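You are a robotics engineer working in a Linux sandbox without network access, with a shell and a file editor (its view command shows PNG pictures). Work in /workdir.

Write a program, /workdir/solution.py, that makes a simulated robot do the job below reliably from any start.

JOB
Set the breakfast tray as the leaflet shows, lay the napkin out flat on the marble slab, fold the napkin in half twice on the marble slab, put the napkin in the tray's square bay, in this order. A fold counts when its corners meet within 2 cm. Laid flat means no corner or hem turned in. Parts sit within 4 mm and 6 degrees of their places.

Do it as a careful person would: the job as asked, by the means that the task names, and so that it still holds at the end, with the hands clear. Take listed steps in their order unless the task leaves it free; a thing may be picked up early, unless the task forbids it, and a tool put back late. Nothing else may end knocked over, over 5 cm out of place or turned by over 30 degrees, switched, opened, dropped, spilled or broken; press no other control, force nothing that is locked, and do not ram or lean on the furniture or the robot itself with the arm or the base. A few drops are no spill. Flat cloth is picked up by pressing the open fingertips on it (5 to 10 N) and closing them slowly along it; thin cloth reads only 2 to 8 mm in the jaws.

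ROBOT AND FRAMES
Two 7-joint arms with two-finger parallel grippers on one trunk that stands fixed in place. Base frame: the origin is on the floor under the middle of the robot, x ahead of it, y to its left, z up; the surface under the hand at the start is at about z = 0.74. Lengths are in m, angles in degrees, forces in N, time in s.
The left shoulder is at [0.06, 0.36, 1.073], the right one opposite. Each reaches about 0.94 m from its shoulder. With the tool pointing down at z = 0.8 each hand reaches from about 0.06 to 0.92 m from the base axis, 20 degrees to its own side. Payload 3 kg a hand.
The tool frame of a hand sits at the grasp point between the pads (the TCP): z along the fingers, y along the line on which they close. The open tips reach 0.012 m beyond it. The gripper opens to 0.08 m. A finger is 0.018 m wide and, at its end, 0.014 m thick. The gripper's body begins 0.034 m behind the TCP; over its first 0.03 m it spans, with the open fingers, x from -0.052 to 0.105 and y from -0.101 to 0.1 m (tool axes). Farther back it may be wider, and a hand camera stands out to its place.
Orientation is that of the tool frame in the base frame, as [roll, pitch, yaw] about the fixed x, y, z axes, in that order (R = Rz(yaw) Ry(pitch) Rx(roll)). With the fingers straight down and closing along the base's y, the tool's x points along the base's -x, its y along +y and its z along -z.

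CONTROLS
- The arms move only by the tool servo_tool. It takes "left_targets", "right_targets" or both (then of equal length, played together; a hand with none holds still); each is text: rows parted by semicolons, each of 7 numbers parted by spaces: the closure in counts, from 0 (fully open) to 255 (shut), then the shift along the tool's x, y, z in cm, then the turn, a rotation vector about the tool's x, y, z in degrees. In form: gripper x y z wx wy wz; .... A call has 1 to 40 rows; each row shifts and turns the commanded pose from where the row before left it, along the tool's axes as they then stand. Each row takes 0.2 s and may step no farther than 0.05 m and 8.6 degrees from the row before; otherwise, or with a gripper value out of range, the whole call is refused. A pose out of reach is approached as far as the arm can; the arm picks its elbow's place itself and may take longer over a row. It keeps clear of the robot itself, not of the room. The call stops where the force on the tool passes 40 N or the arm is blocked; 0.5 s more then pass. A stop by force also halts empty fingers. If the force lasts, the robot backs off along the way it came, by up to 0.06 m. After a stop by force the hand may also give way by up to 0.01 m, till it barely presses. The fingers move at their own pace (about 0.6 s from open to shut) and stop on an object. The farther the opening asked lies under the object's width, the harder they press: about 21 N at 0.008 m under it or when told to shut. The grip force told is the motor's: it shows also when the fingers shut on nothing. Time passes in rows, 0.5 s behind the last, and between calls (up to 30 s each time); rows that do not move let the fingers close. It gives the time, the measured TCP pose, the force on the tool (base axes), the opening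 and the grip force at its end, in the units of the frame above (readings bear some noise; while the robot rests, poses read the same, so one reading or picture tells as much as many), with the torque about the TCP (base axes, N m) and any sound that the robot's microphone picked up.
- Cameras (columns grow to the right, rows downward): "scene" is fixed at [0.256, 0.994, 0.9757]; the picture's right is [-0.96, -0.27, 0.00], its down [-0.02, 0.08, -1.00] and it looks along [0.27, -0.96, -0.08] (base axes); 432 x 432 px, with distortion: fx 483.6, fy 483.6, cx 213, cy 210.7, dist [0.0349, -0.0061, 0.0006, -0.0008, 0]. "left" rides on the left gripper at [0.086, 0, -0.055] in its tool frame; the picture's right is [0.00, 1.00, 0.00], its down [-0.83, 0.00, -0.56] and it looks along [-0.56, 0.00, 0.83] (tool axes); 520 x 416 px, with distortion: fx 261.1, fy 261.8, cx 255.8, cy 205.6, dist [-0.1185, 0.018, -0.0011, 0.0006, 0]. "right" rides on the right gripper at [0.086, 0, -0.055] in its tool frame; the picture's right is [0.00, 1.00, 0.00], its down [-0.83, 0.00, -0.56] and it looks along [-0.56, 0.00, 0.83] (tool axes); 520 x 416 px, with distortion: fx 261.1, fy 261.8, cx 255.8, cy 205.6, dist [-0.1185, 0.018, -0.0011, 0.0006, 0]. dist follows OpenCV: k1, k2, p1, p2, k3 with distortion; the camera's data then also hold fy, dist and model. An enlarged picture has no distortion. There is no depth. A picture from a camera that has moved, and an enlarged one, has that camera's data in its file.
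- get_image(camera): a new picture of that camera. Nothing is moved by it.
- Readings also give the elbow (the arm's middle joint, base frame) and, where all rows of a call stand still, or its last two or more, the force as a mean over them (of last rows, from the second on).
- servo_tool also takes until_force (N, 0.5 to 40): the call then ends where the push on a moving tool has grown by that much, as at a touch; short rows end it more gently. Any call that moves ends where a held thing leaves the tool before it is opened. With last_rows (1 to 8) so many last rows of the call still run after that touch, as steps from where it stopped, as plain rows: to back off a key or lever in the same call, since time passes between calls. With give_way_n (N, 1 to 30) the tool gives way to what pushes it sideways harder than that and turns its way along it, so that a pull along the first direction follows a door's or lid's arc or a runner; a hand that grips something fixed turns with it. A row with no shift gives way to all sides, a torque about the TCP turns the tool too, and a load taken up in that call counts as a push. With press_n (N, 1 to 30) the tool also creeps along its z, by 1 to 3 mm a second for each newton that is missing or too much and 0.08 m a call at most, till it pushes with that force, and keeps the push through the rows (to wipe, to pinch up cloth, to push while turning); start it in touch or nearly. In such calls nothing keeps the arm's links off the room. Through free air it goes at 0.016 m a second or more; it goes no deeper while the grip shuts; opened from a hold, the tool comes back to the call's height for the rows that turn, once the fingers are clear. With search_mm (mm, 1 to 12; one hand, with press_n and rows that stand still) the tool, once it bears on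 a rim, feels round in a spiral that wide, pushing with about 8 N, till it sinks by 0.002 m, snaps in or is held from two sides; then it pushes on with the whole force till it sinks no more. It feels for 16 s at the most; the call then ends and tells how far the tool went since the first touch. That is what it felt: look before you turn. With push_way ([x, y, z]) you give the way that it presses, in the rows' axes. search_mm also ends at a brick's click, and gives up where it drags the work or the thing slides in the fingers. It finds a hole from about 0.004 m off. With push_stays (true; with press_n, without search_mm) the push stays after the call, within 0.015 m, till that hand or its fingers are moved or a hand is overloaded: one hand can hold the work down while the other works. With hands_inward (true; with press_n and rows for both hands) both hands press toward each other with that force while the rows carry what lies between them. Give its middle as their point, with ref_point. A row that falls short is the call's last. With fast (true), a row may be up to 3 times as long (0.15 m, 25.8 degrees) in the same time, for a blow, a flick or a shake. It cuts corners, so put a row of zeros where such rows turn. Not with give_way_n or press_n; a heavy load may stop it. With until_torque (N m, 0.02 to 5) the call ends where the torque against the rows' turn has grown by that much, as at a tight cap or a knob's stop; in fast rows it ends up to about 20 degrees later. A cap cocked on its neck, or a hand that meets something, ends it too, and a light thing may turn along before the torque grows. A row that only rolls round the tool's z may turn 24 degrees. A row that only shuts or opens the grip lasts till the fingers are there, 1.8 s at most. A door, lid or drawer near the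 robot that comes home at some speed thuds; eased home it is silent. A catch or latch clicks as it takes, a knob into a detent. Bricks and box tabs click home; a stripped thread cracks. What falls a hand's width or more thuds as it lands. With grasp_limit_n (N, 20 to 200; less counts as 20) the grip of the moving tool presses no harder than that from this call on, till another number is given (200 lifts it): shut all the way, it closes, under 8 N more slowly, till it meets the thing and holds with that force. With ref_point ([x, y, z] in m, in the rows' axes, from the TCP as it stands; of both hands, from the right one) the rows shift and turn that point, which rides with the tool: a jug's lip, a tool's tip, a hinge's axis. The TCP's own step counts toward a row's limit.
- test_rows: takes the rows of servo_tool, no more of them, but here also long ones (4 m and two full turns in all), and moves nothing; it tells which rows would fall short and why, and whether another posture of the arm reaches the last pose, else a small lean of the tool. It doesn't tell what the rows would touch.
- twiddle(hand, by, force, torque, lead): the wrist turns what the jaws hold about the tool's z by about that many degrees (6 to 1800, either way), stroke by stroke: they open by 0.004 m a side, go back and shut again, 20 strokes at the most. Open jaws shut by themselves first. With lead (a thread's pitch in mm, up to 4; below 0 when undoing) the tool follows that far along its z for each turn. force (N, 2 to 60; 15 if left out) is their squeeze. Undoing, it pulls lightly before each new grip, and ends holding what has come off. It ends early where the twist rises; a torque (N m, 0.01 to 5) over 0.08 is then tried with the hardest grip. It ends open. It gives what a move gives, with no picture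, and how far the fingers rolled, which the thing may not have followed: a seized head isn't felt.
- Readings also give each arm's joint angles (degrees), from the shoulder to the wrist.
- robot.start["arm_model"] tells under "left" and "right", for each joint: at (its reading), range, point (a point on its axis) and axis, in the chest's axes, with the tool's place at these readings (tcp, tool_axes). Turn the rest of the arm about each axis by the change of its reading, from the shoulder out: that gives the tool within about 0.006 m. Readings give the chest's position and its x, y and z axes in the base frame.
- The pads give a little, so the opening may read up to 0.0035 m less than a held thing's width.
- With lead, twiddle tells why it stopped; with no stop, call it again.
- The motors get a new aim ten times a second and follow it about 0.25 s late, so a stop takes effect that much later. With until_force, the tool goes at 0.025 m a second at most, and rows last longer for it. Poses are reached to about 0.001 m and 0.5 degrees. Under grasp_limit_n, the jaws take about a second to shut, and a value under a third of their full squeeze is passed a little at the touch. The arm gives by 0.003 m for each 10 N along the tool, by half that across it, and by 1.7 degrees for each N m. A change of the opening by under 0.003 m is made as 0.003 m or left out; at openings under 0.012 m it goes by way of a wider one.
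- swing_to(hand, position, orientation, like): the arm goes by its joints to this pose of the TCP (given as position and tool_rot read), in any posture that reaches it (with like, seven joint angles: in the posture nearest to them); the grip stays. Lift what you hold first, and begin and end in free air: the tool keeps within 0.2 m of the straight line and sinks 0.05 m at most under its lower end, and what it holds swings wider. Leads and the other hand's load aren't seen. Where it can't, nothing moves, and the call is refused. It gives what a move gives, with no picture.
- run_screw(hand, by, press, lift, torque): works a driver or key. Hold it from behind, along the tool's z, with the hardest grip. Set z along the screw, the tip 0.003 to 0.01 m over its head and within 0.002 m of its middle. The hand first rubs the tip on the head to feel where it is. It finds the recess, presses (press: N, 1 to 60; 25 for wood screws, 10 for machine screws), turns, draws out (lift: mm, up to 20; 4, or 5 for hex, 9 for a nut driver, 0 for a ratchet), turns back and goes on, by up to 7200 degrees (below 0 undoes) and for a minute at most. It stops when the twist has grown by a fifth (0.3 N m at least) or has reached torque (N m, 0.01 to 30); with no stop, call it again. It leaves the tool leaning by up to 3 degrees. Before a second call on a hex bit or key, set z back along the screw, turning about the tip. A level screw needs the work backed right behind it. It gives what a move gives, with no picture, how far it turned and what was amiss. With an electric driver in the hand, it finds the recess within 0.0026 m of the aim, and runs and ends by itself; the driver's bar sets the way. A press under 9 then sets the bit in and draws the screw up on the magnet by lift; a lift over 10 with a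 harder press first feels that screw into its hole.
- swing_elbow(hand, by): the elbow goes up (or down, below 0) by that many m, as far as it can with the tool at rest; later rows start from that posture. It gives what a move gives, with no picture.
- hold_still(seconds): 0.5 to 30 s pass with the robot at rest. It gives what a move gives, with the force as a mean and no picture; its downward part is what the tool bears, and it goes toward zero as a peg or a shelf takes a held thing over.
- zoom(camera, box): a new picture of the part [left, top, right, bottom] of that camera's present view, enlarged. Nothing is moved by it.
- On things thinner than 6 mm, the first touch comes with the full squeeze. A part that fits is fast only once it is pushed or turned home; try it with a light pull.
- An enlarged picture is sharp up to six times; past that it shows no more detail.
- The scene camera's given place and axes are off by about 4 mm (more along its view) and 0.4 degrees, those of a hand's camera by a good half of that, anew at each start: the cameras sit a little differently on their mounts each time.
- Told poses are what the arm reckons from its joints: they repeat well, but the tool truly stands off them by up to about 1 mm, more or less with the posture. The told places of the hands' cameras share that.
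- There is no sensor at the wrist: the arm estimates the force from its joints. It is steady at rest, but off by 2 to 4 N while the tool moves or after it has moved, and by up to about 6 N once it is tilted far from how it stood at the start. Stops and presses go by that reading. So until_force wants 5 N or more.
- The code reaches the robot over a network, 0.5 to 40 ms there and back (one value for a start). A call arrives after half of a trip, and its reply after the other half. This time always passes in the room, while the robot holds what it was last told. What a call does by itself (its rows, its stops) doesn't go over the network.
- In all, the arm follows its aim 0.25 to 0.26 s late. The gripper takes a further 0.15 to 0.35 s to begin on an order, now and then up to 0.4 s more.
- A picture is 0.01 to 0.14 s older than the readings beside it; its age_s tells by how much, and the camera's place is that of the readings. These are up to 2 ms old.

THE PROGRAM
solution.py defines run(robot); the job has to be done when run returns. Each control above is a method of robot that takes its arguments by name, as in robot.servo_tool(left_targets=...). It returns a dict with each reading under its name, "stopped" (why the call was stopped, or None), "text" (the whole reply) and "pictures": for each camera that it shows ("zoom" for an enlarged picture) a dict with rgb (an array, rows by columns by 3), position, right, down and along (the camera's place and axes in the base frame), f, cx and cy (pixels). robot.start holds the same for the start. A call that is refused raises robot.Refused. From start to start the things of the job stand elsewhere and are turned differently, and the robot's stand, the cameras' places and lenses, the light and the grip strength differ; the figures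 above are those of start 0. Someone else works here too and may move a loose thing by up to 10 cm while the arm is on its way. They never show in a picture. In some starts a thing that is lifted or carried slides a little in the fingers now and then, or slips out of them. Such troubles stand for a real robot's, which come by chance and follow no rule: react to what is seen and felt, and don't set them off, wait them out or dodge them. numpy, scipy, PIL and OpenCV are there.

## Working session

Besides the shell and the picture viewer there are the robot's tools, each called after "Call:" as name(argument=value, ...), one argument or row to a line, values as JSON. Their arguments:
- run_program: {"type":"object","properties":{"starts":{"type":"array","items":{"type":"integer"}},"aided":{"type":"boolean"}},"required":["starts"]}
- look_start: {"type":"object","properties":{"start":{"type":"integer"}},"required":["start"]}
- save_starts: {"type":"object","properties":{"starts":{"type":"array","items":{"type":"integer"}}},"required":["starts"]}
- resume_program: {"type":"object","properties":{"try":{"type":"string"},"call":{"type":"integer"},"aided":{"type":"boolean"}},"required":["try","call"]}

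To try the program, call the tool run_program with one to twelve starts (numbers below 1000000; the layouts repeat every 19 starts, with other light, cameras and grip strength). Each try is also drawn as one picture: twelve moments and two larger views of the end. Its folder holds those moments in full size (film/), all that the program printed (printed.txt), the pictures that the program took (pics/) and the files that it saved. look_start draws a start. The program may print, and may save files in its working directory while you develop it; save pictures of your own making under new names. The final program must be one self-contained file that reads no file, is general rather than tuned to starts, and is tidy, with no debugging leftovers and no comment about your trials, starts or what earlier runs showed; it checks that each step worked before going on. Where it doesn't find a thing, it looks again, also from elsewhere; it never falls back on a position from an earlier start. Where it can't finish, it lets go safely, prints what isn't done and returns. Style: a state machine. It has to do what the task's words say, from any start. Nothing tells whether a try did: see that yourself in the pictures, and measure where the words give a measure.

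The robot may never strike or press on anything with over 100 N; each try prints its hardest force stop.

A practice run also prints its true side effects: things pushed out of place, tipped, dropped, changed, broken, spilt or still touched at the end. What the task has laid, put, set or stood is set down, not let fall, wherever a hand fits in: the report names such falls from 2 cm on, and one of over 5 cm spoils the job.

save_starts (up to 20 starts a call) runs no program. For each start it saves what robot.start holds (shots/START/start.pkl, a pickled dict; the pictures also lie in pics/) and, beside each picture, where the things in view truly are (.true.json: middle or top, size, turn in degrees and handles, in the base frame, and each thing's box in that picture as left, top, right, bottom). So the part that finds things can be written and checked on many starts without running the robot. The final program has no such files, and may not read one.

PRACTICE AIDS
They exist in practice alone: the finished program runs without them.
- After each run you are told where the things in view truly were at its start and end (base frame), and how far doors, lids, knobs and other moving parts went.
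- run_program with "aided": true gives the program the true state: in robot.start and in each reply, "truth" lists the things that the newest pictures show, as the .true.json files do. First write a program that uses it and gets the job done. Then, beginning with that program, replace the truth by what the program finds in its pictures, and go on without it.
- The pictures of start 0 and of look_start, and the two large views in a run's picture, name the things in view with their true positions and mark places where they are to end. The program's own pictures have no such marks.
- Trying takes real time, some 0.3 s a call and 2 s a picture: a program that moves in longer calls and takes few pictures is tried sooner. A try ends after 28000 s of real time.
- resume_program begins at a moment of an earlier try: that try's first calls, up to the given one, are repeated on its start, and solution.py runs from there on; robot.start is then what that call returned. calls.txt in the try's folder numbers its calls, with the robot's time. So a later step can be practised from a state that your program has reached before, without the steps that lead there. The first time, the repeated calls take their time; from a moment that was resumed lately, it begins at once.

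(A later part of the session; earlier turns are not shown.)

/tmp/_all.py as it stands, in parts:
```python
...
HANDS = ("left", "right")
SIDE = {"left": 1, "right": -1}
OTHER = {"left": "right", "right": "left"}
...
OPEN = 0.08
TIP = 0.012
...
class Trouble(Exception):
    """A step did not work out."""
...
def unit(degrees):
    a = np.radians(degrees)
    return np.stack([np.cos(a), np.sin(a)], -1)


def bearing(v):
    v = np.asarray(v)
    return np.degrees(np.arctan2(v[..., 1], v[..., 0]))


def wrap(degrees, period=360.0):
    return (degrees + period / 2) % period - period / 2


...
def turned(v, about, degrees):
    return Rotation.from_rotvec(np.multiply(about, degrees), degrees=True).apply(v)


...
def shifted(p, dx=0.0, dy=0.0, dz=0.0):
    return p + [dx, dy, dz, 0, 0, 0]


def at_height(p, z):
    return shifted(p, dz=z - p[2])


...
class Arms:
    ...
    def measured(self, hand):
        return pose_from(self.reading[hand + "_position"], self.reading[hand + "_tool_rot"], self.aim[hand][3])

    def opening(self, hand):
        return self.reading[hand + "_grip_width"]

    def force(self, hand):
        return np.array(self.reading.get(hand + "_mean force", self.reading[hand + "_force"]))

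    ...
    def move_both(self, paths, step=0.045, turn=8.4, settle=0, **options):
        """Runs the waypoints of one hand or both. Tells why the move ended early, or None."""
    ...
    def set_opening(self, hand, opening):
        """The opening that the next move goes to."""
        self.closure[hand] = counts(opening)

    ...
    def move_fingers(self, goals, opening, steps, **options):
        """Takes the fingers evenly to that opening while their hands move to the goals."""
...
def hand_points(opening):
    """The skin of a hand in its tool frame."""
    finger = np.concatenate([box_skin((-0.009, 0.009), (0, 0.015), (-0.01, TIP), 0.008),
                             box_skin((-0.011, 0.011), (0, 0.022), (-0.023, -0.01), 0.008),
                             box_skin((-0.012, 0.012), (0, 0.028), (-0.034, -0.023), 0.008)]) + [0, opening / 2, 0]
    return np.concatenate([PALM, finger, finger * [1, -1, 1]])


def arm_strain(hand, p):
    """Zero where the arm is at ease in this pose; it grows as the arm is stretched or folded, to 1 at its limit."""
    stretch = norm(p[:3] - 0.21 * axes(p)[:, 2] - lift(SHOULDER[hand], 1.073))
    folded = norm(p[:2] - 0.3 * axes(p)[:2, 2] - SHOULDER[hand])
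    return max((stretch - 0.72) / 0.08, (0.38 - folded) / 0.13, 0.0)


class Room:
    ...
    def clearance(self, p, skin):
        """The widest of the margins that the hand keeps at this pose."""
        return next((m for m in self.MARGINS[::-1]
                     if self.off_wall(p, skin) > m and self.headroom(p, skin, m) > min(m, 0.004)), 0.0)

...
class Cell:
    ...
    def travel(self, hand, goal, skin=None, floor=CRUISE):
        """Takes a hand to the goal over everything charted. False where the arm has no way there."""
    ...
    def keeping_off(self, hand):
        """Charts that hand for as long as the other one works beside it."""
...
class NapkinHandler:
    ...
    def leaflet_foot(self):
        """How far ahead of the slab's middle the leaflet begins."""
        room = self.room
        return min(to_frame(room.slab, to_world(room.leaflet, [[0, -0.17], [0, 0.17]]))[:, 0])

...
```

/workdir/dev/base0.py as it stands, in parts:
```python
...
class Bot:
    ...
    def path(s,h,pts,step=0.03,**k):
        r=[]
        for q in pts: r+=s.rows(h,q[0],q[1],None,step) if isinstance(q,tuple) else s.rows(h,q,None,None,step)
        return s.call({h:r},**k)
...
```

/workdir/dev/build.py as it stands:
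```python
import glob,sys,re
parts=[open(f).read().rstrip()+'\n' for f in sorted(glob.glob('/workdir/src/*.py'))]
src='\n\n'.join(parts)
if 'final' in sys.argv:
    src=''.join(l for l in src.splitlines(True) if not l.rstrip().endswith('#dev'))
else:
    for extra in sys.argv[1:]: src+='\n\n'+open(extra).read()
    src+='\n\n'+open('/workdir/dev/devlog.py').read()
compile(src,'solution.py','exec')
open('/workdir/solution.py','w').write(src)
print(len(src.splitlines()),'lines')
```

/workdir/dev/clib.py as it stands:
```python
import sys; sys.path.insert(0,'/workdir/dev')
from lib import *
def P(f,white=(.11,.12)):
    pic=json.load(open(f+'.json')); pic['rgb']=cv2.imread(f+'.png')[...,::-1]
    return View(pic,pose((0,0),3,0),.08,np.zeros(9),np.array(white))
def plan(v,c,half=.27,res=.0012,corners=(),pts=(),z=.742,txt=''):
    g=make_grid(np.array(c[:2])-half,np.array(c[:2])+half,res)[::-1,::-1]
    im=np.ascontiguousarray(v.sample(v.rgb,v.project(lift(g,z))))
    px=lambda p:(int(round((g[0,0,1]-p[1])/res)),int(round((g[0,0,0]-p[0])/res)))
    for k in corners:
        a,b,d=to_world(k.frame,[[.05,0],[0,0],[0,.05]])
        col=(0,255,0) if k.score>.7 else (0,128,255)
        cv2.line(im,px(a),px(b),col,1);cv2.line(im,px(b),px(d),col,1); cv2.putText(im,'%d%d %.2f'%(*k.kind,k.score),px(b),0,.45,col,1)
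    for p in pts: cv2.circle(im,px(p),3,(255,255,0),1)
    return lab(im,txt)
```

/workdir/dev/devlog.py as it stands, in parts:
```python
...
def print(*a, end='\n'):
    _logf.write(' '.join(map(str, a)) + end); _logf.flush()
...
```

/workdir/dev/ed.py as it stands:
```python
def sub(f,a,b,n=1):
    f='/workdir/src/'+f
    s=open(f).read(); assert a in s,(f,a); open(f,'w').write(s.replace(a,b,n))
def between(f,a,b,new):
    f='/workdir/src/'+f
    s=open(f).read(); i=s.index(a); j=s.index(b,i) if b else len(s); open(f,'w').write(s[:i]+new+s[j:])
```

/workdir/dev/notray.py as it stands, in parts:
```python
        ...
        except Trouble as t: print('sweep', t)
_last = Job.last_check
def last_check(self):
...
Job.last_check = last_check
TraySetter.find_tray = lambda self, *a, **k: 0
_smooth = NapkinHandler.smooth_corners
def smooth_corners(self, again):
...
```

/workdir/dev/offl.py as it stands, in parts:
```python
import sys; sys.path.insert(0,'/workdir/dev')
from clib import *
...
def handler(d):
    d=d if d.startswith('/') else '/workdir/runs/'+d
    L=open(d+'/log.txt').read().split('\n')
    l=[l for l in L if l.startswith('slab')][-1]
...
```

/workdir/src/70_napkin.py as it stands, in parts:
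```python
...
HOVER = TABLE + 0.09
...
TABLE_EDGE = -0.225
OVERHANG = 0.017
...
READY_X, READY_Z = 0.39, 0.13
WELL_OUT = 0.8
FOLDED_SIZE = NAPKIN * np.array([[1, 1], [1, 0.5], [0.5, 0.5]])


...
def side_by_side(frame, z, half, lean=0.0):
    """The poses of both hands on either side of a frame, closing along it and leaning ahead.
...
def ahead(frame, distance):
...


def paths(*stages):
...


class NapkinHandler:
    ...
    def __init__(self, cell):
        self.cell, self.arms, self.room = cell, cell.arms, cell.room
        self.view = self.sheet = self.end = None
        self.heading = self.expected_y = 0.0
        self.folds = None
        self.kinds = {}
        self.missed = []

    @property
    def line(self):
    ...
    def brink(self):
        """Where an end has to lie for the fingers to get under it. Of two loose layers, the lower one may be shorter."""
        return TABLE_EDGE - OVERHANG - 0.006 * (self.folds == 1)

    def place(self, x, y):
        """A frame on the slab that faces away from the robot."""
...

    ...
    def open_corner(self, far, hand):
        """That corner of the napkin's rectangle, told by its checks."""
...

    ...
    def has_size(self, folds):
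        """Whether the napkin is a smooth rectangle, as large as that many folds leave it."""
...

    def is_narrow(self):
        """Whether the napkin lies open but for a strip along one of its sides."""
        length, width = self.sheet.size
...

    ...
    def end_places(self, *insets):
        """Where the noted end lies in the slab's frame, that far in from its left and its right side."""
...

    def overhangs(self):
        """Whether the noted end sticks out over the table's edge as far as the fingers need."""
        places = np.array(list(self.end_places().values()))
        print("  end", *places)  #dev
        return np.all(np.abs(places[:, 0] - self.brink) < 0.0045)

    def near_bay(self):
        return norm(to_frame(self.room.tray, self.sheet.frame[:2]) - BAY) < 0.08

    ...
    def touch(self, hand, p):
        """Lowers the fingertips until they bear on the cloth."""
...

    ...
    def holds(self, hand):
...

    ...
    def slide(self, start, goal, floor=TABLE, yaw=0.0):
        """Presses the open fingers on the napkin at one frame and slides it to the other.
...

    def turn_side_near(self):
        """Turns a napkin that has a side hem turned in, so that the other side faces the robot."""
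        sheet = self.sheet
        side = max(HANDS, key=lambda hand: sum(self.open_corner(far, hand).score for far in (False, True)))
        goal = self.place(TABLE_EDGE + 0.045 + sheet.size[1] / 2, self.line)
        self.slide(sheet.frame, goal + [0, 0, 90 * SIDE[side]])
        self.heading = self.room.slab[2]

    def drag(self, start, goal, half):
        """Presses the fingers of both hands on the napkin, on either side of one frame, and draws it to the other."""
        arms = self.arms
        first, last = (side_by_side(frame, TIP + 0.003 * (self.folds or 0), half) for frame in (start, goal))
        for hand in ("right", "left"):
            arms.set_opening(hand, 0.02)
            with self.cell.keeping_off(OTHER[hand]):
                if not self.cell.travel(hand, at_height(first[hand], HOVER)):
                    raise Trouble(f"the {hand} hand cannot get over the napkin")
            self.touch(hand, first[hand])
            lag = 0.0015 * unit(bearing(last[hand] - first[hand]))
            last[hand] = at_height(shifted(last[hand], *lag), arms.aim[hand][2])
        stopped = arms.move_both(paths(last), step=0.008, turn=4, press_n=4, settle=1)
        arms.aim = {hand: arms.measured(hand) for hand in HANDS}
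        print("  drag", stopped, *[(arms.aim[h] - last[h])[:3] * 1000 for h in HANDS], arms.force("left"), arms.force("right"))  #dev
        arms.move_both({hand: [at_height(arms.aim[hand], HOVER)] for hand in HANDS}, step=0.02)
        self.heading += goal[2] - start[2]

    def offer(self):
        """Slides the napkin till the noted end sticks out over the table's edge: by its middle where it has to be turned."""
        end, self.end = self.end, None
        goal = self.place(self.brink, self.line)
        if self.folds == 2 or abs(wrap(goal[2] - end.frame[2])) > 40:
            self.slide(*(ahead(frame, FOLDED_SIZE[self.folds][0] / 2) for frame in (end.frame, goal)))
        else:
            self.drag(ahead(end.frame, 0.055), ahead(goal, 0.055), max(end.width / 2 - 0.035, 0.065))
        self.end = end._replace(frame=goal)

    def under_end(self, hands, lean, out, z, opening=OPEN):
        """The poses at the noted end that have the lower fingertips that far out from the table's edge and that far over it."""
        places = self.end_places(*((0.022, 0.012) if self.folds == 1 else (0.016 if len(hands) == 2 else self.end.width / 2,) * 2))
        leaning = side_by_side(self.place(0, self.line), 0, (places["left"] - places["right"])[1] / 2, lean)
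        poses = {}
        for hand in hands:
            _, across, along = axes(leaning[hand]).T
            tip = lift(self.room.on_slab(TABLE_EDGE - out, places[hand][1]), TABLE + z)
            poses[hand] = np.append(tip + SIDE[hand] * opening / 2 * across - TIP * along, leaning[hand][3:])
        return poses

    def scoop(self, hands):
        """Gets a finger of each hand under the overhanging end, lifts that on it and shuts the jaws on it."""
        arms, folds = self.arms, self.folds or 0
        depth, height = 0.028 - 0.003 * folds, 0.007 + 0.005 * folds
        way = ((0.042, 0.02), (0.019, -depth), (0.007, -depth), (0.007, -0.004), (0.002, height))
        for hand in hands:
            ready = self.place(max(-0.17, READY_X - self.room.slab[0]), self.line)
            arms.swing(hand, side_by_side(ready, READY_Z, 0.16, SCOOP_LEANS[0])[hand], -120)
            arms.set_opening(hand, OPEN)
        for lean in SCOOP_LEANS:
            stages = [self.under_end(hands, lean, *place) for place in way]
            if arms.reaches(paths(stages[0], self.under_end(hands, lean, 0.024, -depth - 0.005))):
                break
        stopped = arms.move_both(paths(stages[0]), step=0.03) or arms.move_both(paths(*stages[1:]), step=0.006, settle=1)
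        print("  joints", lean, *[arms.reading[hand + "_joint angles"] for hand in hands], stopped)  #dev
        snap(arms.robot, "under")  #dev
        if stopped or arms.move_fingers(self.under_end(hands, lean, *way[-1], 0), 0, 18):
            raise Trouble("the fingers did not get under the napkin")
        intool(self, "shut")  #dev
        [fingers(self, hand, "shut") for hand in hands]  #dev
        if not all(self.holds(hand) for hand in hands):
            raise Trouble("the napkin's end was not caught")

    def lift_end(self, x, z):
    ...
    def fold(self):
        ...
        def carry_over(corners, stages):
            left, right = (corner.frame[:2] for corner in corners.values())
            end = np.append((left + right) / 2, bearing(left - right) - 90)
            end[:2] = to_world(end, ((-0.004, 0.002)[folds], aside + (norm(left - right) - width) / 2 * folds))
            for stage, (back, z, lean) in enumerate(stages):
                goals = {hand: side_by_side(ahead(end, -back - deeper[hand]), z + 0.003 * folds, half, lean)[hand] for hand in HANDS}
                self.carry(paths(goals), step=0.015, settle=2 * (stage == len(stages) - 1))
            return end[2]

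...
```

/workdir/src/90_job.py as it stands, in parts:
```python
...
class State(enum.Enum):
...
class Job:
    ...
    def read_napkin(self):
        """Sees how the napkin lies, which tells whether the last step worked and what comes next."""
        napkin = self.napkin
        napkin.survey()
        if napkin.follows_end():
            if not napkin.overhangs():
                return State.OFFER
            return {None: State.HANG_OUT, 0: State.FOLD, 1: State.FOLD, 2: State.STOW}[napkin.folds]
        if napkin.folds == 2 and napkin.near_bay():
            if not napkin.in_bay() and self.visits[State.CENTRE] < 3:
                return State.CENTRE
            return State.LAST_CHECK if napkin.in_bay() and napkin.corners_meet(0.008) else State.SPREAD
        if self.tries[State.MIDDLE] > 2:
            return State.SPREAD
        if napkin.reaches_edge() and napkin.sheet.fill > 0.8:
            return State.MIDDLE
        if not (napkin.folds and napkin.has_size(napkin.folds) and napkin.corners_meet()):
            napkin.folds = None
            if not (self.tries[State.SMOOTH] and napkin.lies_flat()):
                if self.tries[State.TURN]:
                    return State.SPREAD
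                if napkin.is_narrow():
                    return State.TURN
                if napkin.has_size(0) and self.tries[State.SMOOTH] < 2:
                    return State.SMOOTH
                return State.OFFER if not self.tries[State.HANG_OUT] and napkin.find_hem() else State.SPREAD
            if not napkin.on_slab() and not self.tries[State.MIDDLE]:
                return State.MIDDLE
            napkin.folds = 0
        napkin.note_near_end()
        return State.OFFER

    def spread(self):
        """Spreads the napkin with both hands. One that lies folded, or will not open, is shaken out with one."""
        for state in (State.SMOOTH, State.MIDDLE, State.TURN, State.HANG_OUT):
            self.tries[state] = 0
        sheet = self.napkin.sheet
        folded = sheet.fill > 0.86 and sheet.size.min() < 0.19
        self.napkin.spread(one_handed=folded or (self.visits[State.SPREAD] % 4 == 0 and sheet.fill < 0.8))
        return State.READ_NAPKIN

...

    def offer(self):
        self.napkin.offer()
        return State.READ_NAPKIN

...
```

```bash
cd /workdir; cat > /tmp/e.py <<'E'
import sys; sys.path.insert(0,'/workdir/dev')
from ed import *
f='70_napkin.py'
sub(f,"return TABLE_EDGE - OVERHANG - 0.006 * (self.folds == 1)","return TABLE_EDGE - OVERHANG - (0.008 if self.regripping else 0.002) * (self.folds == 1)")
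sub(f,"        self.missed = []\n","        self.missed = []\n        self.regripping = False\n")
between(f,"    def overhangs(self):","    def near_bay",'''    def excess_overhang(self):
        """How much farther than the fingers need the two corners of the noted end stick out over the table's edge."""
        print("  end", *self.end_places().values())  #dev
        return np.array([self.brink - place[0] for place in self.end_places().values()])

    def overhangs(self, slack):
        return np.all(np.abs(self.excess_overhang() - 0.001) < 0.0048 + slack)

''')
between(f,"    def turn_side_near(self):","    def drag(",'''    def turn_side_near(self):
        """Turns a napkin that has a side hem turned in, so that the other side faces the robot."""
        sheet = self.sheet
        side = max(HANDS, key=lambda hand: sum(self.open_corner(far, hand).score for far in (False, True)))
        half_turn = np.array([0, 0, 45 * SIDE[side]])
        frames = sheet.frame - half_turn, self.place(TABLE_EDGE + 0.03 + sheet.size[1] / 2, self.line) + half_turn
        for half in (0.13, 0.1, 0.07):
            poses = [p for frame in frames for p in side_by_side(frame, TIP + 0.007, half).values()]
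            if min(self.room.clearance(p, hand_points(0.02)) for p in poses) > 0.005:
                print("  turn", side, half)  #dev
                self.drag(*frames, half)
                break
        self.heading = self.room.slab[2]

''')
between(f,"    def drag(","    def under_end(",'''    def drag(self, start, goal, half):
        """Presses the fingers of both hands on the napkin, on either side of one frame, and draws it to the other."""
        arms, turn = self.arms, goal[2] - start[2]
        way = paths(*(side_by_side(frame, TIP + 0.003 * (self.folds or 0), half)
                      for frame in np.linspace(start, goal, 2 + int(abs(turn) / 15))))
        for hand in ("right", "left"):
            first, *rest = way[hand]
            arms.set_opening(hand, 0.02)
            with self.cell.keeping_off(OTHER[hand]):
                if not self.cell.travel(hand, at_height(first, HOVER)):
                    raise Trouble(f"the {hand} hand cannot get over the napkin")
            self.touch(hand, first)
            lag = 0.0015 * unit(bearing(rest[-1] - first))
            way[hand] = [at_height(shifted(p, *lag), arms.aim[hand][2]) for p in rest]
        stopped = arms.move_both(way, step=0.008, turn=4, press_n=4, settle=1)
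        arms.aim = {hand: arms.measured(hand) for hand in HANDS}
        print("  drag", stopped, *[(arms.aim[h] - way[h][-1])[:3] * 1000 for h in HANDS], arms.force("left"), arms.force("right"))  #dev
        arms.move_both({hand: [at_height(arms.aim[hand], HOVER)] for hand in HANDS}, step=0.02)
        self.heading += turn

    def offer(self):
        """Slides the napkin till the noted end sticks out over the table's edge: by its middle where it has to be turned.

        An end that droops cannot be pushed back. So a turn stops short, and what is too far out is first pulled well in.
        """
        too_far = self.excess_overhang().max() > 0.005
        end, self.end = self.end, None
        goal, half = self.place(self.brink, self.line), max(end.width / 2 - 0.035, 0.065)
        if self.folds == 2 or abs(wrap(goal[2] - end.frame[2])) > 40:
            goal = ahead(goal, 0.007 * (self.folds != 2))
            self.slide(*(ahead(frame, FOLDED_SIZE[self.folds][0] / 2) for frame in (end.frame, goal)))
        else:
            goal, behind = (ahead(goal, 0.025), 0.2) if too_far else (goal, 0.055)
            self.drag(ahead(end.frame, behind), ahead(goal, behind), half)
        self.end = end._replace(frame=goal)

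''')
sub(f,'''        if not all(self.holds(hand) for hand in hands):
            raise Trouble("the napkin's end was not caught")
''','''        bunched = max(arms.opening(hand) for hand in hands) > 0.007
        self.regripping = not self.regripping and (bunched or (folds == 1 and arms.opening("left") < TWO_LAYERS))
        if self.regripping or not all(self.holds(hand) for hand in hands):
            arms.move_fingers(stages[-1], OPEN, 10)
            arms.move_both(paths(*stages[::-1]), step=0.01)
            raise Trouble("the napkin's end was not well caught")
''')
sub(f,"WELL_OUT = 0.8\n","WELL_OUT = 0.8\nTWO_LAYERS = 0.00205\n")
sub(f,"((-0.004, 0.002)[folds]","((-0.0065, 0.002)[folds]")
f='90_job.py'
sub(f,'''            if not napkin.overhangs():
''','''            if not napkin.overhangs(0.001 * max(self.tries[State.OFFER] - 2, 0)):
''')
sub(f,'''                return State.OFFER
            return {None''','''                return State.OFFER
            self.tries[State.OFFER] = 0
            return {None''')
sub(f,'''                if self.tries[State.TURN]:
                    return State.SPREAD
                if napkin.is_narrow():
                    return State.TURN
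                if napkin.has_size(0) and self.tries[State.SMOOTH] < 2:
                    return State.SMOOTH
''','''                if napkin.is_narrow() and not self.tries[State.TURN]:
                    return State.TURN
                if napkin.has_size(0) and self.tries[State.SMOOTH] < 2:
                    return State.SMOOTH
''')
sub(f,'''    def offer(self):
        self.napkin''','''    def offer(self):
        self.tries[State.OFFER] += 1
        self.napkin''')
sub(f,"State.TURN, State.HANG_OUT):","State.TURN, State.HANG_OUT, State.OFFER):")
E
python3 /tmp/e.py; cp dev/notray.py old/notray_hooks.py
python3 - <<'E'
s=open('/workdir/dev/notray.py').read()
s=s[:s.index('_last = Job')]+"TraySetter.find_tray = lambda self, *a, **k: 0\n"
open('/workdir/dev/notray.py','w').write(s)
E
grep -h -A1 "NAP shut" runs/05[4-7]*/log.txt | grep "intool right" | awk '{print $3}' | sort | uniq -c | tr '\n' ' '
cat dev/offl.py; python3 dev/build.py dev/notray.py; python3 dev/lint.py
```

```text
import sys; sys.path.insert(0,'/workdir/dev')
from clib import *
import re, types
def handler(d):
    d=d if d.startswith('/') else '/workdir/runs/'+d
    L=open(d+'/log.txt').read().split('\n')
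    l=[l for l in L if l.startswith('slab')][-1]
    a=[np.array([float(x) for x in s.split()]) for s in re.findall(r'\[(.*?)\]',l)]
    room=Room(); room.slab,room.tray,room.leaflet=a; room.chart()
    return NapkinHandler(types.SimpleNamespace(arms=None,room=room)),L
def load(n,d,v):
    n.view=V(d,v if '_' in v else v+'_survey'); n.sheet=find_sheet(n.view,n.ground(),0)
2704 lines
undefined {'VARIANTS'}
unused {'_N', '__init__'}
attrs set()
```

```bash
cd /workdir; for f in runs/05[4-7]*/log.txt; do awk '/^== STOW/{s=1} s&&/intool right/{print $3; s=0}' $f; done | sort | uniq -c | tr '\n' ' '; cat > /tmp/t.py <<'E'
import sys; sys.path.insert(0,'/workdir/dev')
from offl import *
for d in sorted(glob.glob('/workdir/runs/05[46]_*')):
    n,L=handler(d); out=[]
    for s in (1,-1):
        ht=np.array([0,0,45*s]); fr=n.place(min(.12,n.leaflet_foot()-.035)+.02-.16,.03)-ht, n.place(TABLE_EDGE+.03+.145,n.line)+ht
        for half in (.13,.1,.07):
            ps=[(h,p) for f in fr for h,p in side_by_side(f,TIP+.007,half).items()]
            out.append('%.0f/%.1f'%(1000*min(n.room.clearance(p,hand_points(.02)) for h,p in ps),max(arm_strain(h,p) for h,p in ps)))
    print(d[-3:],round(n.leaflet_foot(),3),*out)
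E
python3 /tmp/t.py
```

```text
      2 0.0024       1 0.0027       1 0.0028       2 0.003       3 0.0031       1 0.0037       3 0.0038       1 0.005       1 0.0052       1 0.0078       1 0.0083       1 0.0089       1 0.009       1 0.0094       1 0.0097       1 0.0099       2 0.0101 190 0.134 22/0.0 22/0.0 22/0.0 22/0.0 22/0.0 22/0.0
191 0.126 15/0.0 22/0.0 22/0.0 15/0.0 22/0.0 22/0.0
192 0.181 22/0.0 22/0.0 22/0.0 22/0.0 22/0.0 22/0.0
193 0.161 22/0.0 22/0.0 22/0.0 22/0.0 22/0.0 22/0.0
194 0.136 22/0.0 22/0.0 22/0.0 22/0.0 22/0.0 22/0.0
199 0.162 22/0.0 22/0.0 22/0.0 22/0.0 22/0.0 22/0.0
200 0.187 22/0.0 22/0.0 22/0.0 22/0.0 22/0.0 22/0.0
202 0.167 22/0.1 22/0.0 22/0.0 22/0.0 22/0.0 22/0.0
203 0.172 22/0.0 22/0.0 22/0.0 22/0.0 22/0.0 22/0.0
205 0.172 22/0.0 22/0.0 22/0.0 22/0.0 22/0.0 22/0.0
207 0.147 22/0.0 22/0.0 22/0.0 22/0.0 22/0.0 22/0.0
208 0.131 22/0.0 22/0.0 22/0.0 22/0.0 22/0.0 22/0.0
190 0.134 22/0.0 22/0.0 22/0.0 22/0.0 22/0.0 22/0.0
194 0.136 22/0.0 22/0.0 22/0.0 22/0.0 22/0.0 22/0.0
195 0.17 22/0.2 22/0.0 22/0.0 22/0.0 22/0.0 22/0.0
196 0.195 22/0.0 22/0.0 22/0.0 22/0.0 22/0.0 22/0.0
197 0.195 22/0.0 22/0.0 22/0.0 22/0.0 22/0.0 22/0.0
198 0.188 22/0.0 22/0.0 22/0.0 22/0.0 22/0.0 22/0.0
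201 0.191 22/0.0 22/0.0 22/0.0 22/0.0 22/0.0 22/0.0
202 0.167 22/0.1 22/0.0 22/0.0 22/0.0 22/0.0 22/0.0
203 0.172 22/0.0 22/0.0 22/0.0 22/0.0 22/0.0 22/0.0
204 0.162 22/0.0 22/0.0 22/0.0 22/0.0 22/0.0 22/0.0
206 0.169 22/0.0 22/0.0 22/0.0 22/0.0 22/0.0 22/0.0
208 0.132 22/0.0 22/0.0 22/0.0 22/0.0 22/0.0 22/0.0
```

```bash
cd /workdir; cat > /tmp/e.py <<'E'
import sys; sys.path.insert(0,'/workdir/dev')
from ed import *
f='70_napkin.py'
between(f,"        frames = sheet.frame - half_turn","        self.heading = self.room.slab[2]\n\n    def drag",'''        self.drag(sheet.frame - half_turn, self.place(TABLE_EDGE + 0.03 + sheet.size[1] / 2, self.line) + half_turn, 0.13)
''')
sub(f,"bunched = max(","bunched = folds < 2 and max(")
E
python3 /tmp/e.py; python3 dev/build.py dev/notray.py; python3 dev/lint.py; grep -n -A8 "def turn_side_near" solution.py
```

```text
2698 lines
undefined {'VARIANTS'}
unused {'_N', '__init__'}
attrs set()
1985:    def turn_side_near(self):
1986-        """Turns a napkin that has a side hem turned in, so that the other side faces the robot."""
1987-        sheet = self.sheet
1988-        side = max(HANDS, key=lambda hand: sum(self.open_corner(far, hand).score for far in (False, True)))
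1989-        half_turn = np.array([0, 0, 45 * SIDE[side]])
1990-        self.drag(sheet.frame - half_turn, self.place(TABLE_EDGE + 0.03 + sheet.size[1] / 2, self.line) + half_turn, 0.13)
1991-        self.heading = self.room.slab[2]
1992-
1993-    def drag(self, start, goal, half):
```

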